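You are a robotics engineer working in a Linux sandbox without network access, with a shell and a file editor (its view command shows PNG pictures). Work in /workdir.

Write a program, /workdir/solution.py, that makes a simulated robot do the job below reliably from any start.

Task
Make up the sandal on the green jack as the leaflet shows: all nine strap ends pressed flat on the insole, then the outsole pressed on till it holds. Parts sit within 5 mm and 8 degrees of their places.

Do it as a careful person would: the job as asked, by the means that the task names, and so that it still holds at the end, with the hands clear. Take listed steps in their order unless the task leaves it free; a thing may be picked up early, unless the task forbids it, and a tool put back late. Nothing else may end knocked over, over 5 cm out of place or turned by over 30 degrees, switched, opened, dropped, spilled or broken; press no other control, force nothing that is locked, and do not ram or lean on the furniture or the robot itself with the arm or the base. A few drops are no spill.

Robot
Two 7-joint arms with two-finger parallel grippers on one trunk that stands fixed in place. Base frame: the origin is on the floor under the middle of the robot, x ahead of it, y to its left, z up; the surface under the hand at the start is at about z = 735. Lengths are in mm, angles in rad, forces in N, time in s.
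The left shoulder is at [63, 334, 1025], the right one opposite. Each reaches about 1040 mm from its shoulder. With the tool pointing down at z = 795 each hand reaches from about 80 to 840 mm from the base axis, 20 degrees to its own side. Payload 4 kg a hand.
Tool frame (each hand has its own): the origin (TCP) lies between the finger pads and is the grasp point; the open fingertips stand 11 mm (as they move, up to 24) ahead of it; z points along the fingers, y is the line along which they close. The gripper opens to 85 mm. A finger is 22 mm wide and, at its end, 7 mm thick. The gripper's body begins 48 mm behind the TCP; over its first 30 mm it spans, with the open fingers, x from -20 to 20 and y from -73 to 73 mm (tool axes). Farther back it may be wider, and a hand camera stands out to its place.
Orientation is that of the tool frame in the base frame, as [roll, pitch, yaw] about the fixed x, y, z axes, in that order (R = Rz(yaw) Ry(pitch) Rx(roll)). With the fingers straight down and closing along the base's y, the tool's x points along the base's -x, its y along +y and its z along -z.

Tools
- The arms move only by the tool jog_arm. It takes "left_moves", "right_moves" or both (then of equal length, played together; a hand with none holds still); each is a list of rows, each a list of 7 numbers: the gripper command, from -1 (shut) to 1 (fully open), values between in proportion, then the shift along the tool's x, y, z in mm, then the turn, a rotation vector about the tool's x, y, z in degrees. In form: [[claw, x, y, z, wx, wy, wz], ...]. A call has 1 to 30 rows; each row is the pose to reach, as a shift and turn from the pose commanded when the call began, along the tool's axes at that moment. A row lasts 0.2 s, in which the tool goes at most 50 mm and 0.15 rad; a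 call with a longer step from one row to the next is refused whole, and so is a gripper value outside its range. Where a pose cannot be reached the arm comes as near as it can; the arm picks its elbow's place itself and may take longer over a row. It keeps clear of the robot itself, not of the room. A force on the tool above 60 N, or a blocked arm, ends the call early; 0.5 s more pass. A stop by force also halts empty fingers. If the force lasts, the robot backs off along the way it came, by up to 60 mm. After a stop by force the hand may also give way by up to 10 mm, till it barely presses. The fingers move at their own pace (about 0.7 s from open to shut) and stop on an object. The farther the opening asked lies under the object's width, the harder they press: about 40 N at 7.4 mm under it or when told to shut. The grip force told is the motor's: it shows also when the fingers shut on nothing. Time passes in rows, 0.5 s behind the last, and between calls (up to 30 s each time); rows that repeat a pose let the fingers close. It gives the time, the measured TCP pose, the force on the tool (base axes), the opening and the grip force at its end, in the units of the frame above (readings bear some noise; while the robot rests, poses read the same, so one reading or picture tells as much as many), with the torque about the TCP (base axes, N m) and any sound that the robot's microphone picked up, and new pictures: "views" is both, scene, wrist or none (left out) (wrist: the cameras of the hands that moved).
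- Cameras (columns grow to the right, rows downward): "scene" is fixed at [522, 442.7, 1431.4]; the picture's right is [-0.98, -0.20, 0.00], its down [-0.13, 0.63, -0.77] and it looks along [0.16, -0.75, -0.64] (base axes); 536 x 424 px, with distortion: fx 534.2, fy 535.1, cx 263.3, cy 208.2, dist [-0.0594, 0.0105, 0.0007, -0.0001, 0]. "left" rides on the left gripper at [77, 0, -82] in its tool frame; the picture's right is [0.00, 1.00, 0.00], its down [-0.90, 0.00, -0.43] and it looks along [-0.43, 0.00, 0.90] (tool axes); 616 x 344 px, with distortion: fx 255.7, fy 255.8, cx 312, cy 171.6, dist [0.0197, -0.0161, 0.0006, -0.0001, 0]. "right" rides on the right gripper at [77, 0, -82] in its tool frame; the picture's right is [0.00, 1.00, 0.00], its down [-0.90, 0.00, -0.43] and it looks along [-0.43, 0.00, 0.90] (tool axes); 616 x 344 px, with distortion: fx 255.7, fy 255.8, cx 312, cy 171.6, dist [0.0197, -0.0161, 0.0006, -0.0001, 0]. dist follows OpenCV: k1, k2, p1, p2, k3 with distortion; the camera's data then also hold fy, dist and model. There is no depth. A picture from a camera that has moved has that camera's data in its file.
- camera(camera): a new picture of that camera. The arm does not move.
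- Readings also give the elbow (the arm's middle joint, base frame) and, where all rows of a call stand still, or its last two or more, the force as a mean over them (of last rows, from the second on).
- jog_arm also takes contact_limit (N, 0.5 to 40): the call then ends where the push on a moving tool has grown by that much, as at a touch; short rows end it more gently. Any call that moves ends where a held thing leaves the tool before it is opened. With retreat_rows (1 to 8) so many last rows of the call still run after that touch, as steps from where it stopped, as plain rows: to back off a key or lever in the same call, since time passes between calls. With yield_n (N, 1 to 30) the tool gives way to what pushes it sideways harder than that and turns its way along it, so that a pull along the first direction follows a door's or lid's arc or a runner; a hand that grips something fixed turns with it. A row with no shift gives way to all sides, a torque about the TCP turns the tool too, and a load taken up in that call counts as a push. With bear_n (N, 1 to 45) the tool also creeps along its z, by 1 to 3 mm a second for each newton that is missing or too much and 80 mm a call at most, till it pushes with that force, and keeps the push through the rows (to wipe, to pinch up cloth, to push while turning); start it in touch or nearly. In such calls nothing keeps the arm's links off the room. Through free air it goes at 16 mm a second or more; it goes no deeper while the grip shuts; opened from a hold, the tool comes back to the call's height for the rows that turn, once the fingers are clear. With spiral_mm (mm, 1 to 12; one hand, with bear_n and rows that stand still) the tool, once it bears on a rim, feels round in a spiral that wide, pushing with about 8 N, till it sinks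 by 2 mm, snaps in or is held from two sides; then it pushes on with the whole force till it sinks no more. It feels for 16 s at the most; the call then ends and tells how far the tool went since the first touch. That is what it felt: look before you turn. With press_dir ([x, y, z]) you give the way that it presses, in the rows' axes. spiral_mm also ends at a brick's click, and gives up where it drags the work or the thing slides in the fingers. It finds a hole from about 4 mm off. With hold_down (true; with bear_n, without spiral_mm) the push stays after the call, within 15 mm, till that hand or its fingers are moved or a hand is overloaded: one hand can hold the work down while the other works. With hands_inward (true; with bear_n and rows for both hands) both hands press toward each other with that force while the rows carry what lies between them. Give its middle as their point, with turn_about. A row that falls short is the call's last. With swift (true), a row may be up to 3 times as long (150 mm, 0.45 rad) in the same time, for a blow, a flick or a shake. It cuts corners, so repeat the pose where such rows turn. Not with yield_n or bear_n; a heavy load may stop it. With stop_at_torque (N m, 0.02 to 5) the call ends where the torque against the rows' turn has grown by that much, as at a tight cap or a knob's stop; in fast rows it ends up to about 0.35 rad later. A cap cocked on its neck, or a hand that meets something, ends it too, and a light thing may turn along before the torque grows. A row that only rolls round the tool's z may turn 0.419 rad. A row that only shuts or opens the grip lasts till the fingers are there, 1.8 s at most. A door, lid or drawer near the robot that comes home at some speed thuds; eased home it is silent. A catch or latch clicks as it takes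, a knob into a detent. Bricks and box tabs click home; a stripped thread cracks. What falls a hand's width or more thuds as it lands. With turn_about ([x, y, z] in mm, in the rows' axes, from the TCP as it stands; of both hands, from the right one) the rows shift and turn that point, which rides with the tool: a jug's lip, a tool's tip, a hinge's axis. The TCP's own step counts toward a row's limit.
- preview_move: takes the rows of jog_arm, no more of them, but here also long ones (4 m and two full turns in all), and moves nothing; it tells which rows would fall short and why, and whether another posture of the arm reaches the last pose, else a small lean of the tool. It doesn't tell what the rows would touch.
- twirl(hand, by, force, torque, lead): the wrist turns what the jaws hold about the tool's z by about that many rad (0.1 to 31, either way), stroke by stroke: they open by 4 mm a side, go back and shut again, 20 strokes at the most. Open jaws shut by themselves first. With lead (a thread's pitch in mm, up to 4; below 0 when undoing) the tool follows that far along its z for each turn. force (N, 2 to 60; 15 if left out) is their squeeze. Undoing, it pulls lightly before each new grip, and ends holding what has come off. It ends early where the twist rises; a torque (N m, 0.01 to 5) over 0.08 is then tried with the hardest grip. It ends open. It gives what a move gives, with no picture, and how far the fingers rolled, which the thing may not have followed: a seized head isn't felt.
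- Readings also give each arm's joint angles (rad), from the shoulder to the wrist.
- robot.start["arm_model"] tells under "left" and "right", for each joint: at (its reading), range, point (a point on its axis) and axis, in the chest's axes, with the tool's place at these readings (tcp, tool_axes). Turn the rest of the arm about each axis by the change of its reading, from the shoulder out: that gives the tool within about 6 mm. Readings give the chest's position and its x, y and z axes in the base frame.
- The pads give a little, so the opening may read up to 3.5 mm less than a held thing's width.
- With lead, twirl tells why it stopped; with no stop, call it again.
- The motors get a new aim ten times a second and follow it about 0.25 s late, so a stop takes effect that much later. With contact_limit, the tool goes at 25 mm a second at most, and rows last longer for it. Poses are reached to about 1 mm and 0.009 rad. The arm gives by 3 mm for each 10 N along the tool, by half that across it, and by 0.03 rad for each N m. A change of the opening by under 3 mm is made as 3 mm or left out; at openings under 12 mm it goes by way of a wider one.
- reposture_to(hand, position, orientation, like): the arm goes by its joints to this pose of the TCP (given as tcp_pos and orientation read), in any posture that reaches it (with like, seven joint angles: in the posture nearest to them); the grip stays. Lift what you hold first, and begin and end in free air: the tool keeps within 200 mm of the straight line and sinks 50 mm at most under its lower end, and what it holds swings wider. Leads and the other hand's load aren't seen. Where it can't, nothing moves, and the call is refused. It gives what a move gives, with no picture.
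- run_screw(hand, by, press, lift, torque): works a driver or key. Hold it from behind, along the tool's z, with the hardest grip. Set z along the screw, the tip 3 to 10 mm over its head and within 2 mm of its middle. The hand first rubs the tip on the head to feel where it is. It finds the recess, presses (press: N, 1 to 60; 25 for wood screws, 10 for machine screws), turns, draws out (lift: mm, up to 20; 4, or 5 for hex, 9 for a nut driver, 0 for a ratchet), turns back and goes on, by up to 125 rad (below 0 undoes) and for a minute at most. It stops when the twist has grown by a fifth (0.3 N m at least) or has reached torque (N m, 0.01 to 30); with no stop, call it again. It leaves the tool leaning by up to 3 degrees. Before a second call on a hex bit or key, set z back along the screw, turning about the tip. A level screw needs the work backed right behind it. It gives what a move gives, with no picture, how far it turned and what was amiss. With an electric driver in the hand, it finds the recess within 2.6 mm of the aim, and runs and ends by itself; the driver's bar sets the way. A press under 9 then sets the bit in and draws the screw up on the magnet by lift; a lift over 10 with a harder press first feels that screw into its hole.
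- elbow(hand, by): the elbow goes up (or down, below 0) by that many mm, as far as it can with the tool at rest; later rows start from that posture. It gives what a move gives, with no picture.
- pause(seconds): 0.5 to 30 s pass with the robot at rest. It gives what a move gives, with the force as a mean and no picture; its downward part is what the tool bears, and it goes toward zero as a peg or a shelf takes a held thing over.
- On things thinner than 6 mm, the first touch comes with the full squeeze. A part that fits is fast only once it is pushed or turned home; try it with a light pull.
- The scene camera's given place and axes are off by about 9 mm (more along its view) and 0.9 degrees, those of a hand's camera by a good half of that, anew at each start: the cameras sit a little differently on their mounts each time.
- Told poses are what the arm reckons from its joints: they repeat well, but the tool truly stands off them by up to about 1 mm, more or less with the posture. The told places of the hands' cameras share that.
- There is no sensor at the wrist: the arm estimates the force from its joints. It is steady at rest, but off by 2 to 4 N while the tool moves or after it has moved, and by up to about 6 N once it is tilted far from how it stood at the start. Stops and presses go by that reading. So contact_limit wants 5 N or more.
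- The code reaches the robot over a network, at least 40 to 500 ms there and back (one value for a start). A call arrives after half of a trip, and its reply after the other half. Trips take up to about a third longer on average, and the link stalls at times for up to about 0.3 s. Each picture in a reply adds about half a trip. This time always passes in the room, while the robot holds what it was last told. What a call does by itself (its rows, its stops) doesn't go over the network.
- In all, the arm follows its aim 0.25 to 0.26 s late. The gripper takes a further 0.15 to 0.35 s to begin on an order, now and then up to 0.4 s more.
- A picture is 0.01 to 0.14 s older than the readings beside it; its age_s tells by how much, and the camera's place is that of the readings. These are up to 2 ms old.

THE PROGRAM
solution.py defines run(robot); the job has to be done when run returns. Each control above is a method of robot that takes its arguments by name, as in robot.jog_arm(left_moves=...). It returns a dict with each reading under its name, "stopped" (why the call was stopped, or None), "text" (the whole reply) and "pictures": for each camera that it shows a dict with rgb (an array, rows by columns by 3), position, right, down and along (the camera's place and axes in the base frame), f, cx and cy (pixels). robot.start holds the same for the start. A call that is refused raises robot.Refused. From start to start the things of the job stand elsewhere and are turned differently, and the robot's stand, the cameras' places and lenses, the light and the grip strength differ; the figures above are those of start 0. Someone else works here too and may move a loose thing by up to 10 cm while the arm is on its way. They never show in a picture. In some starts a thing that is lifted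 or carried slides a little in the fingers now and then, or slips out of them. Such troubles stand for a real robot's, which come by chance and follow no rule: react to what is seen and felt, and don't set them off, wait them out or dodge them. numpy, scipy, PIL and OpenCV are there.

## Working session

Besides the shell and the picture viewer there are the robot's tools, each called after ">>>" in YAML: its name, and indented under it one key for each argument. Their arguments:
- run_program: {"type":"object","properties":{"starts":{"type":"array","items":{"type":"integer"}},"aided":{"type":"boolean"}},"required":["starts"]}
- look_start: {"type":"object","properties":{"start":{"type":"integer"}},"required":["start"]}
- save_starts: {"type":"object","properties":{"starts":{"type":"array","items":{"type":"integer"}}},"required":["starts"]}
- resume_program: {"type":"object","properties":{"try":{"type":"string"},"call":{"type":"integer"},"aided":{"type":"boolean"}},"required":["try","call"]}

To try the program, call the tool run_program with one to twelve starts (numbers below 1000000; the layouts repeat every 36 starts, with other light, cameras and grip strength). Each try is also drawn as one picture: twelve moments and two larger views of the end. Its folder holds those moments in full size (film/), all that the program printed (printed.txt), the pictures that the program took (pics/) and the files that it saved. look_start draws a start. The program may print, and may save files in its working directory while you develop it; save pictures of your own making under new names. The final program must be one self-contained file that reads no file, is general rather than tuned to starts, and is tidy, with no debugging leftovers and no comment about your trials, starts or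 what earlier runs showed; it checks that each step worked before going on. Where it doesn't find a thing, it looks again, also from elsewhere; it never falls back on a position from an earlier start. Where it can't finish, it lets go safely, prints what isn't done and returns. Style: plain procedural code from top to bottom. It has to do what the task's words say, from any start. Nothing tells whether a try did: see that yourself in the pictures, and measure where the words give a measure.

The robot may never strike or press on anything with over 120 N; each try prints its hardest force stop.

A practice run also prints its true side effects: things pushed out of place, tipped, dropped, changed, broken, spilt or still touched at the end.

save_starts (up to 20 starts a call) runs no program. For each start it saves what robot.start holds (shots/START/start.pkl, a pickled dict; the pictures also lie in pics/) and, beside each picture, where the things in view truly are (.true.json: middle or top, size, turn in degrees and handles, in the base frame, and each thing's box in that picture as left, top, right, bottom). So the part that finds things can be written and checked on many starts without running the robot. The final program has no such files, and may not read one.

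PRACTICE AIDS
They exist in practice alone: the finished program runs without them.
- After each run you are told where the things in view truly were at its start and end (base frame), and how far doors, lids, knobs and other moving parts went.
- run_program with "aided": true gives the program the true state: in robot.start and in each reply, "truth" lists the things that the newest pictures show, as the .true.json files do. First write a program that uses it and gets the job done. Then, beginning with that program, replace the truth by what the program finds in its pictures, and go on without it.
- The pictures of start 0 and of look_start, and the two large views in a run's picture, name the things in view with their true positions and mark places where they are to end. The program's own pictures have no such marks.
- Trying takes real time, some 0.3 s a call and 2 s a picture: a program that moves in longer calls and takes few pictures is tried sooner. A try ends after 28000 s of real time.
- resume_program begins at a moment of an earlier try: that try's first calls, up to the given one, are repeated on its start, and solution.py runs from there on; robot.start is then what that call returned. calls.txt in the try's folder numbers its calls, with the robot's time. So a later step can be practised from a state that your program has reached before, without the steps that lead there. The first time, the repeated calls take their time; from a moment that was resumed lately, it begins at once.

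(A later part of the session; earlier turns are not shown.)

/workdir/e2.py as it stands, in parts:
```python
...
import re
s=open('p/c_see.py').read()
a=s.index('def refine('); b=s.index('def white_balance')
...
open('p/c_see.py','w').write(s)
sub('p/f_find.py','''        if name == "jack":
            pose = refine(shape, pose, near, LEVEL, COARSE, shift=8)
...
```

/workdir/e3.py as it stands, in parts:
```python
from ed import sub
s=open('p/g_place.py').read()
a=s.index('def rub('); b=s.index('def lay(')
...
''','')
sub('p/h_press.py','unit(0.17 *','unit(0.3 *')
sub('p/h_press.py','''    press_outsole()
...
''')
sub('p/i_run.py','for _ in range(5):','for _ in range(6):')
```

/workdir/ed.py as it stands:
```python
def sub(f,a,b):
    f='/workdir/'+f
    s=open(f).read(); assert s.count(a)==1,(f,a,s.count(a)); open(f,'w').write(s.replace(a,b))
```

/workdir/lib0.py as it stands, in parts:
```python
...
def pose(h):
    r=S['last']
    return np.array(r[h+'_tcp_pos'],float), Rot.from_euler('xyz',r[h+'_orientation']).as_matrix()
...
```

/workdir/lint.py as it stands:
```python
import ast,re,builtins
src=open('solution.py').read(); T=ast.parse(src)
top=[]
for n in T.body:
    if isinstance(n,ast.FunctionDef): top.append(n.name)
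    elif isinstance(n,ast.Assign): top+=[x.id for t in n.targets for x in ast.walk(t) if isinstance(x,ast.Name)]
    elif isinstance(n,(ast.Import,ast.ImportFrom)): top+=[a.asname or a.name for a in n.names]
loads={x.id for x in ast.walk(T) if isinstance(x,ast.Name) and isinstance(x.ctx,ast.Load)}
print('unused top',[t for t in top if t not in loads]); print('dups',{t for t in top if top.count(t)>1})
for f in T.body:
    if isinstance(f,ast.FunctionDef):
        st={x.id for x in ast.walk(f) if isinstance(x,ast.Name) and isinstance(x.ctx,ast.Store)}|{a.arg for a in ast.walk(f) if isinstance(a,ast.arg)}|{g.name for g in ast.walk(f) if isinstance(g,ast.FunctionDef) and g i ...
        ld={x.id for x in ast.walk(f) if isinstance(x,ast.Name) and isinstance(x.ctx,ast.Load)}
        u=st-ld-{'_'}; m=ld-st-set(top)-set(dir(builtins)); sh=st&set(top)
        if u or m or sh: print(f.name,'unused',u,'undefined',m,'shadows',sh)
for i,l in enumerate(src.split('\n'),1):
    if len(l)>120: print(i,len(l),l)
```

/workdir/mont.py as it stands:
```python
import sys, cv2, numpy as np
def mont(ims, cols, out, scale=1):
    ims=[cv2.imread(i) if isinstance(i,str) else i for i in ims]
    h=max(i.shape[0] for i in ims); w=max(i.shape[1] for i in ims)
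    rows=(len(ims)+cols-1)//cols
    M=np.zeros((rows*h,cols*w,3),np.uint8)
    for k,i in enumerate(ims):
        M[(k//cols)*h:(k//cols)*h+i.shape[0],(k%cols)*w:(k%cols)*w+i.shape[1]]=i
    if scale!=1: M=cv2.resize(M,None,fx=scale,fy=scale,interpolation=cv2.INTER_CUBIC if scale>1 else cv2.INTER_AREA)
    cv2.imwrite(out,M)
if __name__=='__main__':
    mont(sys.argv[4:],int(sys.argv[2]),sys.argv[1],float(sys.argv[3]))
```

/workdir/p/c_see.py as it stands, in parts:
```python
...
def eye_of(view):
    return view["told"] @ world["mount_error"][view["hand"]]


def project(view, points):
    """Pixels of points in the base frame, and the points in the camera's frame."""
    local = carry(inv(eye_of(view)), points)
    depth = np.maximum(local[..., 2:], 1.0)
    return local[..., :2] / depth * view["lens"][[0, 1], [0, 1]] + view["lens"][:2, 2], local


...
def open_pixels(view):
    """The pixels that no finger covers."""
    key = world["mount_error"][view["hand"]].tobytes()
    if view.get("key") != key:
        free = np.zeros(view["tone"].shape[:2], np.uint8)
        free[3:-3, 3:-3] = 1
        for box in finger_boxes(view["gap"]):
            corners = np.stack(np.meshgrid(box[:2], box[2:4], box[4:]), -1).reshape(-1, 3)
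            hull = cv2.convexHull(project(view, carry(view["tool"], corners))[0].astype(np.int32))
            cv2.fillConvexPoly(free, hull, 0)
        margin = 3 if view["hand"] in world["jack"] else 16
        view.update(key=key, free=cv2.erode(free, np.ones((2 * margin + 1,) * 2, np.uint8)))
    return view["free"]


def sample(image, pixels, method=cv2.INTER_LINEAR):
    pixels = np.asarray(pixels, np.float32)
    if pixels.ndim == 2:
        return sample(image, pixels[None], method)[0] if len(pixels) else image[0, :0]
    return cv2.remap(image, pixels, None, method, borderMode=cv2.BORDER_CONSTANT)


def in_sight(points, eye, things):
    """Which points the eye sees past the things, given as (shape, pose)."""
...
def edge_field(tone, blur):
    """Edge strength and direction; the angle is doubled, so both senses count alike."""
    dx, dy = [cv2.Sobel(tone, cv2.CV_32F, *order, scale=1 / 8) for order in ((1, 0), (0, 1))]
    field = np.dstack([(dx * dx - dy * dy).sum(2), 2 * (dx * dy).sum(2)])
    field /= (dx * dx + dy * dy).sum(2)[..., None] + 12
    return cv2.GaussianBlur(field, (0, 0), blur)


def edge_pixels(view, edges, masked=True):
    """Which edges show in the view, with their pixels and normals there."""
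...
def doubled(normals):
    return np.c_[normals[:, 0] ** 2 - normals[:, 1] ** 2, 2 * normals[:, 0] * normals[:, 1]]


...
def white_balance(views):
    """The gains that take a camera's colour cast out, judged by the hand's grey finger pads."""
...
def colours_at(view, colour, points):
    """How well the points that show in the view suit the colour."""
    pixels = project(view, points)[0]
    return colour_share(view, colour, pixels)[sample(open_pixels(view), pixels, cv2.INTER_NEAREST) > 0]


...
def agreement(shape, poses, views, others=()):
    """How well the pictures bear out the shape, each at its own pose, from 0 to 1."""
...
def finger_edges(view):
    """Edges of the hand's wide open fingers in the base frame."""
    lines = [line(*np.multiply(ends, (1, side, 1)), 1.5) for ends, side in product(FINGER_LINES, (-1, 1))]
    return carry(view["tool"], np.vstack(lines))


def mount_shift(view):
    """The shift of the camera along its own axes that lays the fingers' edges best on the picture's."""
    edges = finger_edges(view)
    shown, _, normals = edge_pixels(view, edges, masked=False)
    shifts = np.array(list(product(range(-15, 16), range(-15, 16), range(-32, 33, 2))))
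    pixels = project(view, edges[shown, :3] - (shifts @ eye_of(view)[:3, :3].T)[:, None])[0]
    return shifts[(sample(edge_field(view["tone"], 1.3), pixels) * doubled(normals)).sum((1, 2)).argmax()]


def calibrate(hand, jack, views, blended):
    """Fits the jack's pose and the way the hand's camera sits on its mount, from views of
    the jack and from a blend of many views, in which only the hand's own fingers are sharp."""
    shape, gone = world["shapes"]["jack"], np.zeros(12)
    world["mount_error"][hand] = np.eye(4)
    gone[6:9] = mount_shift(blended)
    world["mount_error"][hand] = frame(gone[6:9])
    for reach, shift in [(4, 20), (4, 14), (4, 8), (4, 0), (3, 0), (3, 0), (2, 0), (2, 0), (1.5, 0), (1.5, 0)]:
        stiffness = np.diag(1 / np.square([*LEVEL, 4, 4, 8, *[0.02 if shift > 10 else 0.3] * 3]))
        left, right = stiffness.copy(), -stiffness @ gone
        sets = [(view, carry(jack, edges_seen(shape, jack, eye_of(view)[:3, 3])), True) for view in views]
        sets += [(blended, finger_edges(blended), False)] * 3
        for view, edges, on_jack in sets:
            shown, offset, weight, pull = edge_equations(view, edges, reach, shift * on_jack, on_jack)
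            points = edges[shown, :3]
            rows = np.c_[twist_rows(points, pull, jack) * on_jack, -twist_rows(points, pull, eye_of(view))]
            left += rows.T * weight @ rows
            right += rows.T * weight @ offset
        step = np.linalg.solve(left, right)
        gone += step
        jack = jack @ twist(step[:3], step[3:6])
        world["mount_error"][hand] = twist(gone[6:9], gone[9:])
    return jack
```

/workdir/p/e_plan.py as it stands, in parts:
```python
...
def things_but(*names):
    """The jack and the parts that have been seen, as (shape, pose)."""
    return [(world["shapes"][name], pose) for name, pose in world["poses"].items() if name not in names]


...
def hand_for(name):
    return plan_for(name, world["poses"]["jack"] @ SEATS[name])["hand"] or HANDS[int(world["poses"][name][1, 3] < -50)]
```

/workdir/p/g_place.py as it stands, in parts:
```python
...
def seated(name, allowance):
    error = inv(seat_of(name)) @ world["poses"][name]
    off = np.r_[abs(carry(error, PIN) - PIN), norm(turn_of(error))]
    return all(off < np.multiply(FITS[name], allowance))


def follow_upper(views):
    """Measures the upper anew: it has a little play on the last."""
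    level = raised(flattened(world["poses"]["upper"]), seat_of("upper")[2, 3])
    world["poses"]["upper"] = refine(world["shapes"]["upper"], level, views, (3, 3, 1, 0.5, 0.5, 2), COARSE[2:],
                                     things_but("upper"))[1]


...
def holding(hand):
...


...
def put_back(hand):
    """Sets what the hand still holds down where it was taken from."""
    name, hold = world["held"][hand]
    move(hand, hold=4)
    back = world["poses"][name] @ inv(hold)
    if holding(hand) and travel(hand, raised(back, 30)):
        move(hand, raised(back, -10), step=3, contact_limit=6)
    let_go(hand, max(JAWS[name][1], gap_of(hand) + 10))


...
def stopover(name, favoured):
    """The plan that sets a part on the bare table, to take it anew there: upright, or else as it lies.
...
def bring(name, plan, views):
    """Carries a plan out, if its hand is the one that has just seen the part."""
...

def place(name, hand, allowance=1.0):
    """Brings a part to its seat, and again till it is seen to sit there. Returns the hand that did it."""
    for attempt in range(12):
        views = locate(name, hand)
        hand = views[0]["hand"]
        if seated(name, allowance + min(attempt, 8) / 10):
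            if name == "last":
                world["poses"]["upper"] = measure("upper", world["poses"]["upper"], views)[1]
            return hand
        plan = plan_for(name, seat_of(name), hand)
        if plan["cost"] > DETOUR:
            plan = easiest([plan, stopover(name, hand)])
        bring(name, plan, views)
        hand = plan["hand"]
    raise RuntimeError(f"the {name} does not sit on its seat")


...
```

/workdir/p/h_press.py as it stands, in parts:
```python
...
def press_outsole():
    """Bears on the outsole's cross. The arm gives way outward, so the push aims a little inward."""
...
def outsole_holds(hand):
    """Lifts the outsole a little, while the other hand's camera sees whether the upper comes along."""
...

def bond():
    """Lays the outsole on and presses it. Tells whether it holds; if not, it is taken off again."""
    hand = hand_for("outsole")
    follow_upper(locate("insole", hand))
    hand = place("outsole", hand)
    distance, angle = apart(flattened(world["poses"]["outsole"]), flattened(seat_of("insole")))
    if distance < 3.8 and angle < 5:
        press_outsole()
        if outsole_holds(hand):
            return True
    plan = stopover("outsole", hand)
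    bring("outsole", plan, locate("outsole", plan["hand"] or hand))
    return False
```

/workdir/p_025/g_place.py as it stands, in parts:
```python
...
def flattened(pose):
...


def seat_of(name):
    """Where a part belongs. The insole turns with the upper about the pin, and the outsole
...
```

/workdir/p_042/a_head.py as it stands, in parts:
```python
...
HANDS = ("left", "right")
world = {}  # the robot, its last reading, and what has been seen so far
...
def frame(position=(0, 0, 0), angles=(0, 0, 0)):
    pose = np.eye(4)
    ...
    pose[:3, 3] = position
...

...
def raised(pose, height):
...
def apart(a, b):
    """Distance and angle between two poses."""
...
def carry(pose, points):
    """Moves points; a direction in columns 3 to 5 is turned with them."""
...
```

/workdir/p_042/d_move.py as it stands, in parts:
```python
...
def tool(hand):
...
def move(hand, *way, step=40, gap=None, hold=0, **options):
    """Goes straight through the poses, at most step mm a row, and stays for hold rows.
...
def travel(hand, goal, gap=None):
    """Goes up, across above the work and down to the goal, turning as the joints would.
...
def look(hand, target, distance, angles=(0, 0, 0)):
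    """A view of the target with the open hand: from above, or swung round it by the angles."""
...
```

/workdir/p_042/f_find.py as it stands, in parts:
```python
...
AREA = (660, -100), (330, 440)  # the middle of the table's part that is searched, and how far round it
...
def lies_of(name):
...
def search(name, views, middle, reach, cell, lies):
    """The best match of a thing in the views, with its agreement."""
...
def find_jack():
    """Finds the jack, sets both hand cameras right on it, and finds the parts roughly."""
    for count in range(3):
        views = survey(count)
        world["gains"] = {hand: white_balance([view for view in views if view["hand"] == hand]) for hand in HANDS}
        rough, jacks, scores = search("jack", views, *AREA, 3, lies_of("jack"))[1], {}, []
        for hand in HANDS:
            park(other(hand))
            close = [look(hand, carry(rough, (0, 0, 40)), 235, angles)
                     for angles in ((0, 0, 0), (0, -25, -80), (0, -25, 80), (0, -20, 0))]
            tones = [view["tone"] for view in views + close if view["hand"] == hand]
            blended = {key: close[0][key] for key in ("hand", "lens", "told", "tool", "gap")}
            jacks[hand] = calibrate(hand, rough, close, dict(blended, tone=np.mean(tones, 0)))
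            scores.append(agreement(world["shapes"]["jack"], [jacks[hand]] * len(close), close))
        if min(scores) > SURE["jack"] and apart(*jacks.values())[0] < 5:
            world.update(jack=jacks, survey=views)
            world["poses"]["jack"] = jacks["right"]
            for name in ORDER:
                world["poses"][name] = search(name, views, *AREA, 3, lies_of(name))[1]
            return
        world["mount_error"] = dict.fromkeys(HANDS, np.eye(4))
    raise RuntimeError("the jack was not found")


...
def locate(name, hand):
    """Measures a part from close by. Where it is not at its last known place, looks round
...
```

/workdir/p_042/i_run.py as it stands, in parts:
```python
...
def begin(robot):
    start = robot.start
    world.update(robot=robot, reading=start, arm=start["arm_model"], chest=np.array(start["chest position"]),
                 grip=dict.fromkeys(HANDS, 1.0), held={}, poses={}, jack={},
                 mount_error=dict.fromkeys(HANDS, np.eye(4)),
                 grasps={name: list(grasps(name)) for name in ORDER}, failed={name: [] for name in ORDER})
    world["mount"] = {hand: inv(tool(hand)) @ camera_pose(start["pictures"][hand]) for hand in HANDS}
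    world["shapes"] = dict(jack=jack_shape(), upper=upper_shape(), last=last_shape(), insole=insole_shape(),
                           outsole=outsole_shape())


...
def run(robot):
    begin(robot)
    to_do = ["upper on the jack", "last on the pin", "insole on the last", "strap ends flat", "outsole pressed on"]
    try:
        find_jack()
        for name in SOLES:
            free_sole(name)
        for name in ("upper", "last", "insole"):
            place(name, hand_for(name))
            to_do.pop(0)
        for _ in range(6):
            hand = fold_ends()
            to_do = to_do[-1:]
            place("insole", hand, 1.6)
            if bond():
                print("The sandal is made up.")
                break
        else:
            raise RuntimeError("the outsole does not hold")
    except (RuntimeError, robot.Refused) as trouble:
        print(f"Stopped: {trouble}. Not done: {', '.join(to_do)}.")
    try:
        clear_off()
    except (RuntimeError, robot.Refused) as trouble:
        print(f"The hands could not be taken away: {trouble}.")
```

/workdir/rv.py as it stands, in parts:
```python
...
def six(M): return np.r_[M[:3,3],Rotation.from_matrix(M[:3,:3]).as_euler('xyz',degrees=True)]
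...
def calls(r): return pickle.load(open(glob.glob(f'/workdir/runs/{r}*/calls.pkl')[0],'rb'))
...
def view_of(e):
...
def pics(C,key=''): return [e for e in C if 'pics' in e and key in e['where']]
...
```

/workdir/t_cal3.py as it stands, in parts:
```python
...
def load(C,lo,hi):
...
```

```bash
cd /workdir && export OMP_NUM_THREADS=1 OPENBLAS_NUM_THREADS=1 && python - <<'E'
from ed import sub
sub('p/c_see.py','''def mount_shift(view):
    """The shift of the camera along its own axes that lays the fingers' edges best on the picture's."""
    edges = finger_edges(view)
    shown, _, normals = edge_pixels(view, edges, masked=False)
    shifts = np.array(list(product(range(-15, 16), range(-15, 16), range(-32, 33, 2))))
    pixels = project(view, edges[shown, :3] - (shifts @ eye_of(view)[:3, :3].T)[:, None])[0]
    return shifts[(sample(edge_field(view["tone"], 1.3), pixels) * doubled(normals)).sum((1, 2)).argmax()]
''','''def blend(views):
    """Views of one hand laid over each other, so that only its own fingers stay sharp."""
    first = {key: views[0][key] for key in ("hand", "lens", "told", "tool", "gap")}
    return dict(first, tone=np.mean([view["tone"] for view in views], 0))


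def calibrate_roughly(hand, views):
    """Takes the camera's shift on its mount and its colour cast from how the hand's own fingers look."""
    world["mount_error"][hand] = np.eye(4)
    view = blend(views)
    edges = finger_edges(view)
    shown, _, normals = edge_pixels(view, edges, masked=False)
    shifts = np.array(list(product(range(-15, 16), range(-15, 16), range(-32, 33, 2))))
    pixels = project(view, edges[shown, :3] - (shifts @ eye_of(view)[:3, :3].T)[:, None])[0]
    scores = (sample(edge_field(view["tone"], 1.3), pixels) * doubled(normals)).sum((1, 2))
    world["mount_error"][hand] = frame(shifts[scores.argmax()])
    world["gains"][hand] = white_balance(views)
''')
sub('p/c_see.py','''    """Fits the jack's pose and the way the hand's camera sits on its mount, from views of
    the jack and from a blend of many views, in which only the hand's own fingers are sharp."""
    shape, gone = world["shapes"]["jack"], np.zeros(12)
    world["mount_error"][hand] = np.eye(4)
    gone[6:9] = mount_shift(blended)
    world["mount_error"][hand] = frame(gone[6:9])
''','''    """Fits the jack's pose and the way the hand's camera sits on its mount, from views of
    the jack and from the fingers in a blend of views."""
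    shape, gone = world["shapes"]["jack"], np.zeros(12)
    gone[6:9] = world["mount_error"][hand][:3, 3]
''')
sub('p/c_see.py','''        margin = 3 if view["hand"] in world["jack"] else 16
        view.update(key=key, free=cv2.erode(free, np.ones((2 * margin + 1,) * 2, np.uint8)))
''','''        view.update(key=key, free=cv2.erode(free, np.ones((7, 7), np.uint8)))
''')
sub('p/f_find.py','''        world["gains"] = {hand: white_balance([view for view in views if view["hand"] == hand]) for hand in HANDS}
''','''        own = {hand: [view for view in views if view["hand"] == hand] for hand in HANDS}
        for hand in HANDS:
            calibrate_roughly(hand, own[hand])
''')
sub('p/f_find.py','''            tones = [view["tone"] for view in views + close if view["hand"] == hand]
            blended = {key: close[0][key] for key in ("hand", "lens", "told", "tool", "gap")}
            jacks[hand] = calibrate(hand, rough, close, dict(blended, tone=np.mean(tones, 0)))
''','''            jacks[hand] = calibrate(hand, rough, close, blend(close + own[hand]))
''')
sub('p/f_find.py','''        world["mount_error"] = dict.fromkeys(HANDS, np.eye(4))
''','')
sub('p/i_run.py','''held={}, poses={}, jack={},
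                 mount_error=dict.fromkeys(HANDS, np.eye(4)),
''','''held={}, poses={}, mount_error={}, gains={},
''')
E
cat > t_cal5.py <<'E'
exec(open("rv.py").read())
seen=set(); out=[]
for d in sorted(glob.glob('runs/0[2-9]*_start*/calls.pkl'))[::-1]:
    r=d.split('/')[1]
    if r[3:] in seen or int(r[:3])<int(sys.argv[1]): continue
    C=pickle.load(open(d,'rb')); E=[e for e in pics(C) if e['where'].endswith('find_jack/look/snap')][:8]; S=[e for e in pics(C) if e['where'].endswith('survey/look/snap')][:12]
    if len(E)<8: continue
    seen.add(r[3:]); V=[view_of(e) for e in E]; S=[view_of(e) for e in S]; og=E[0]['world'].get('gains'); world['gains']={}; world['mount_error']={}
    own={h:[v for v in S if v['hand']==h] for h in HANDS}
    for h in HANDS: calibrate_roughly(h,own[h])
    s0,rough=search('jack',S,*AREA,3,lies_of('jack')); J={}
    for h in HANDS:
        cl=[v for v in V if v['hand']==h]; m=world['mount_error'][h][:3,3]
        J[h]=calibrate(h,rough,cl,blend(cl+own[h])); sc=agreement(world['shapes']['jack'],[J[h]]*4,cl); M=six(world['mount_error'][h])
        dg=abs(og[h]-world['gains'][h]).max() if og else 0
        out.append([s0,sc,abs(M[:3]-m).max(),apart(rough,J[h])[0],apart(J['left'],J[h])[0],dg])
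        if sc<.52 or s0<.5 or out[-1][2]>3 or dg>.02: print(r,h,np.round(out[-1],2).tolist(),world['gains'][h].round(2).tolist())
out=np.array(out); np.set_printoptions(precision=2); print(len(out),out.mean(0),out.min(0),out.max(0),sep='\n')
E
python t_cal5.py 25
```

```text
042_start2041 right [0.62, 0.64, 2.04, 1.58, 0.64, 0.04] [1.0, 1.04, 1.08]
042_start2037 right [0.6, 0.57, 1.27, 1.4, 0.98, 0.02] [1.0, 1.01, 1.02]
042_start2036 left [0.56, 0.62, 0.99, 4.51, 0.0, 0.04] [1.06, 1.03, 1.0]
041_start1014 right [0.6, 0.61, 1.05, 2.92, 0.98, 0.04] [1.0, 1.02, 1.04]
039_start1020 left [0.63, 0.57, 1.18, 0.65, 0.0, 0.02] [1.02, 1.01, 1.0]
038_start112 right [0.59, 0.61, 0.68, 1.37, 0.2, 0.02] [1.0, 1.01, 1.03]
038_start111 right [0.6, 0.63, 1.97, 1.75, 0.98, 0.03] [1.0, 1.02, 1.03]
038_start109 right [0.67, 0.66, 1.35, 1.83, 0.49, 0.03] [1.0, 1.02, 1.04]
038_start106 right [0.63, 0.62, 1.03, 0.83, 0.24, 0.04] [1.0, 1.02, 1.04]
038_start101 left [0.62, 0.63, 0.77, 0.46, 0.0, 0.02] [1.0, 1.01, 1.02]
034_start25 left [0.67, 0.6, 0.65, 0.71, 0.0, 0.03] [1.01, 1.01, 1.0]
034_start24 right [0.66, 0.66, 0.39, 0.82, 0.66, 0.03] [1.0, 1.01, 1.03]
033_start28 right [0.63, 0.6, 0.65, 0.62, 0.46, 0.02] [1.0, 1.01, 1.03]
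031_start32 right [0.63, 0.48, 0.87, 1.05, 2.5, 0.0] [1.0, 1.0, 1.0]
031_start15 left [0.58, 0.58, 0.73, 2.6, 0.0, 0.02] [1.0, 1.01, 1.04]
130
[0.62 0.63 1.06 1.74 0.44 0.01]
[0.56 0.48 0.12 0.14 0.   0.  ]
[0.7  0.71 2.23 4.51 2.5  0.04]
```

```bash
cd /workdir && export OMP_NUM_THREADS=1 OPENBLAS_NUM_THREADS=1 && cat > t_wb4.py <<'E'
exec(open("rv.py").read())
seen=set(); out={}
for d in sorted(glob.glob('runs/0[2-9]*_start*/calls.pkl'))[::-1]:
    r=d.split('/')[1]
    if r[3:] in seen or int(r[:3])<25: continue
    C=pickle.load(open(d,'rb')); S=[e for e in pics(C) if e['where'].endswith('survey/look/snap')][:12]
    if len(S)<12 or not S[0]['where'].startswith('find_jack'): continue
    seen.add(r[3:]); S=[view_of(e) for e in S]; world['mount_error']=dict.fromkeys(HANDS,np.eye(4)); world['gains']={}
    own={h:[v for v in S if v['hand']==h] for h in HANDS}; G=[dict.fromkeys(HANDS,1),{h:white_balance(own[h]) for h in HANDS}]
    for h in HANDS: calibrate_roughly(h,own[h])
    G.append(dict(world['gains'])); P=pics(C); L=open(f'runs/{r}/log.txt').read().split('\n')
    for n,name in {(int(l.split()[0]),l.split()[3]) for l in L if ' measure ' in l and float(l.split()[4])>.3}:
        k=[i for i,e in enumerate(P) if e['n']==n]
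        if not k or k[0]+1>=len(P): continue
        k=k[0]; V=[view_of(e) for e in P[k-2:k+1]]; pose=P[k+1]['world']['poses'][name]; sh=world['shapes'][name]; sp=carry(pose,sh['spots']); row=[]
        if name=='insole' and pose[2,3]>800: continue
        for g in G:
            world['gains']=g; c=np.hstack([colours_at(v,sh['colour'],sp[in_sight(sp,eye_of(v)[:3,3],things_but(name))]) for v in V]); row.append(c.mean() if len(c) else 1)
        out.setdefault(name,[]).append(row)
        if row[2]<.5: print(r,n,name,np.round(row,2).tolist())
np.set_printoptions(precision=2)
for k,v in out.items(): print(k,len(v),np.mean(v,0),np.min(v,0))
E
python t_wb4.py
```

```text
041_start1014 315 last [0.65, 0.59, 0.4]
034_start29 554 outsole [0.0, 0.0, 0.0]
027_start11 94 outsole [0.07, 0.07, 0.07]
last 177 [0.97 0.97 0.96] [0.65 0.59 0.4 ]
upper 198 [0.84 0.83 0.83] [0.03 0.61 0.61]
outsole 279 [0.99 0.99 0.99] [0. 0. 0.]
insole 82 [0.99 0.99 0.99] [0.89 0.88 0.87]
```

```bash
cd /workdir && python - <<'E'
from ed import sub
sub('p/g_place.py','''    """Sets what the hand still holds down where it was taken from."""
    name, hold = world["held"][hand]
    move(hand, hold=4)
    back = world["poses"][name] @ inv(hold)
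    if holding(hand) and travel(hand, raised(back, 30)):
''','''    """Sets what the hand still holds down where it was taken from. What it has lost is looked for under it."""
    name, hold = world["held"][hand]
    move(hand, hold=4)
    back = world["poses"][name] @ inv(hold)
    if not holding(hand):
        world["poses"][name] = frame((*(tool(hand) - back)[:2, 3], 0)) @ world["poses"][name]
    elif travel(hand, raised(back, 30)):
''')
sub('p/g_place.py','''def place(name, hand, allowance=1.0):''','''def place(name, hand):''')
sub('p/g_place.py','''        if seated(name, allowance + min(attempt, 8) / 10):
''','''        if name == "insole" and seated(name, 5):
            follow_upper(views)
        if seated(name, 1 + min(attempt, 8) / 10):
''')
sub('p/h_press.py','''def bond():
    """Lays the outsole on and presses it. Tells whether it holds; if not, it is taken off again."""
    hand = hand_for("outsole")
    follow_upper(locate("insole", hand))
    hand = place("outsole", hand)
    distance, angle = apart(flattened(world["poses"]["outsole"]), flattened(seat_of("insole")))
    if distance < 3.8 and angle < 5:
        press_outsole()
        if outsole_holds(hand):
            return True
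    plan = stopover("outsole", hand)
    bring("outsole", plan, locate("outsole", plan["hand"] or hand))
    return False
''','''def take_outsole_off(hand):
    for _ in range(6):
        views = locate("outsole", hand)
        if apart(world["poses"]["outsole"], seat_of("outsole"))[0] > 90:
            return
        plan = stopover("outsole", views[0]["hand"])
        bring("outsole", plan, views)
        hand = plan["hand"]
    raise RuntimeError("the outsole does not hold and could not be taken off again")


def bond():
    """Lays the outsole on and presses it. Tells whether it holds; if not, it is taken off again."""
    hand = hand_for("outsole")
    follow_upper(locate("insole", hand))
    hand = place("outsole", hand)
    distance, angle = apart(flattened(world["poses"]["outsole"]), flattened(seat_of("last")))
    if distance < 4.2 and angle < 6:  # as it takes, the outsole draws the insole along
        press_outsole()
        if outsole_holds(hand):
            return True
    take_outsole_off(hand)
    return False
''')
sub('p/i_run.py','place("insole", hand, 1.6)','place("insole", hand)')
E
./mk.sh && python lint.py && ./mk.sh hook.py; ./g.sh 042_start2041 218 262 | grep -v held | cut -c1-110; ./g.sh 042_start2042 92 128 | cut -c1-150
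```

```text
1499 solution.py
unused top ['run']
dups set()
run unused set() undefined {'trouble'} shadows set()
1587 solution.py
220 417s measure insole 0.67 rel [4. -0.2 114.6 -0.4 -0. 0.1] 
220 417s PLACED insole 
226 427s measure insole 0.67 rel [4. -0.2 114.7 -0.5 0.1 0.1] 
232 437s measure outsole 0.93 rel [139.6 154.3 7.3 -0.3 0.5 82.5] 
237 449s grip outsole right True score 0.82 gap 44.0 14.5 roll -0 pitch -20 yaw -0 flip 0 cost -1.8
253 470s bond/place/bring/lay right stop: row 7 (right hand) dF  F [1.3, 2.4, 2.8] at [572.0, -165.6, 878.2] g
261 485s measure outsole 0.87 rel [3.5 -2.5 124.5 -0.4 -0. 0.1] 
261 485s PLACED outsole 
261 485s stopover right (array([393. , -70. , 746.1, 0. , 0. , 0.]), 'roll -0 pitch -10 yaw -0 flip 0 cost 5.0
95 218s grip last left True score 0.63 gap 46.1 35.5 roll -0 pitch -10 yaw -0 flip 0 cost -0.6
99 223s held True 0.59 gap 46.1 rel [-109.9 -105.1 213.6 2.4 -1. 0.7] 
101 225s held True 0.50 gap 46.1 rel [5.1 -0.3 211. 0.1 0.9 -0.3] 
104 231s held True 0.55 gap 46.1 rel [5.3 0.5 115.5 0.2 0. -0.4] 
109 237s place/bring/lay left stop: row 3 (left hand) dFs  F [-0.5, 4.0, -2.5] at [578.0, -69.0, 856.8] gap 46.1
112 241s held True 0.54 gap 46.1 rel [6.4 0.7 115.8 0.1 -0.2 0.2] 
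116 245s place/bring/lay left stop: row 5 (left hand) dFs  F [-0.3, 3.0, 1.6] at [578.5, -71.4, 874.3] gap 46.1
117 247s place/bring/lay left stop: row 11 (left hand): it sank and bears again, or is held from two side  F [-0.4, 1.7, 1.4] at [577.5, -69.0, 849.8]
126 271s measure last 0.62 rel [6.2 -0.2 81.7 -0.8 -0.2 -0.7] 
126 271s measure upper 0.55 rel [7.5 -1.6 84.3 -0.2 0.4 0.] 
126 271s PLACED last 
```

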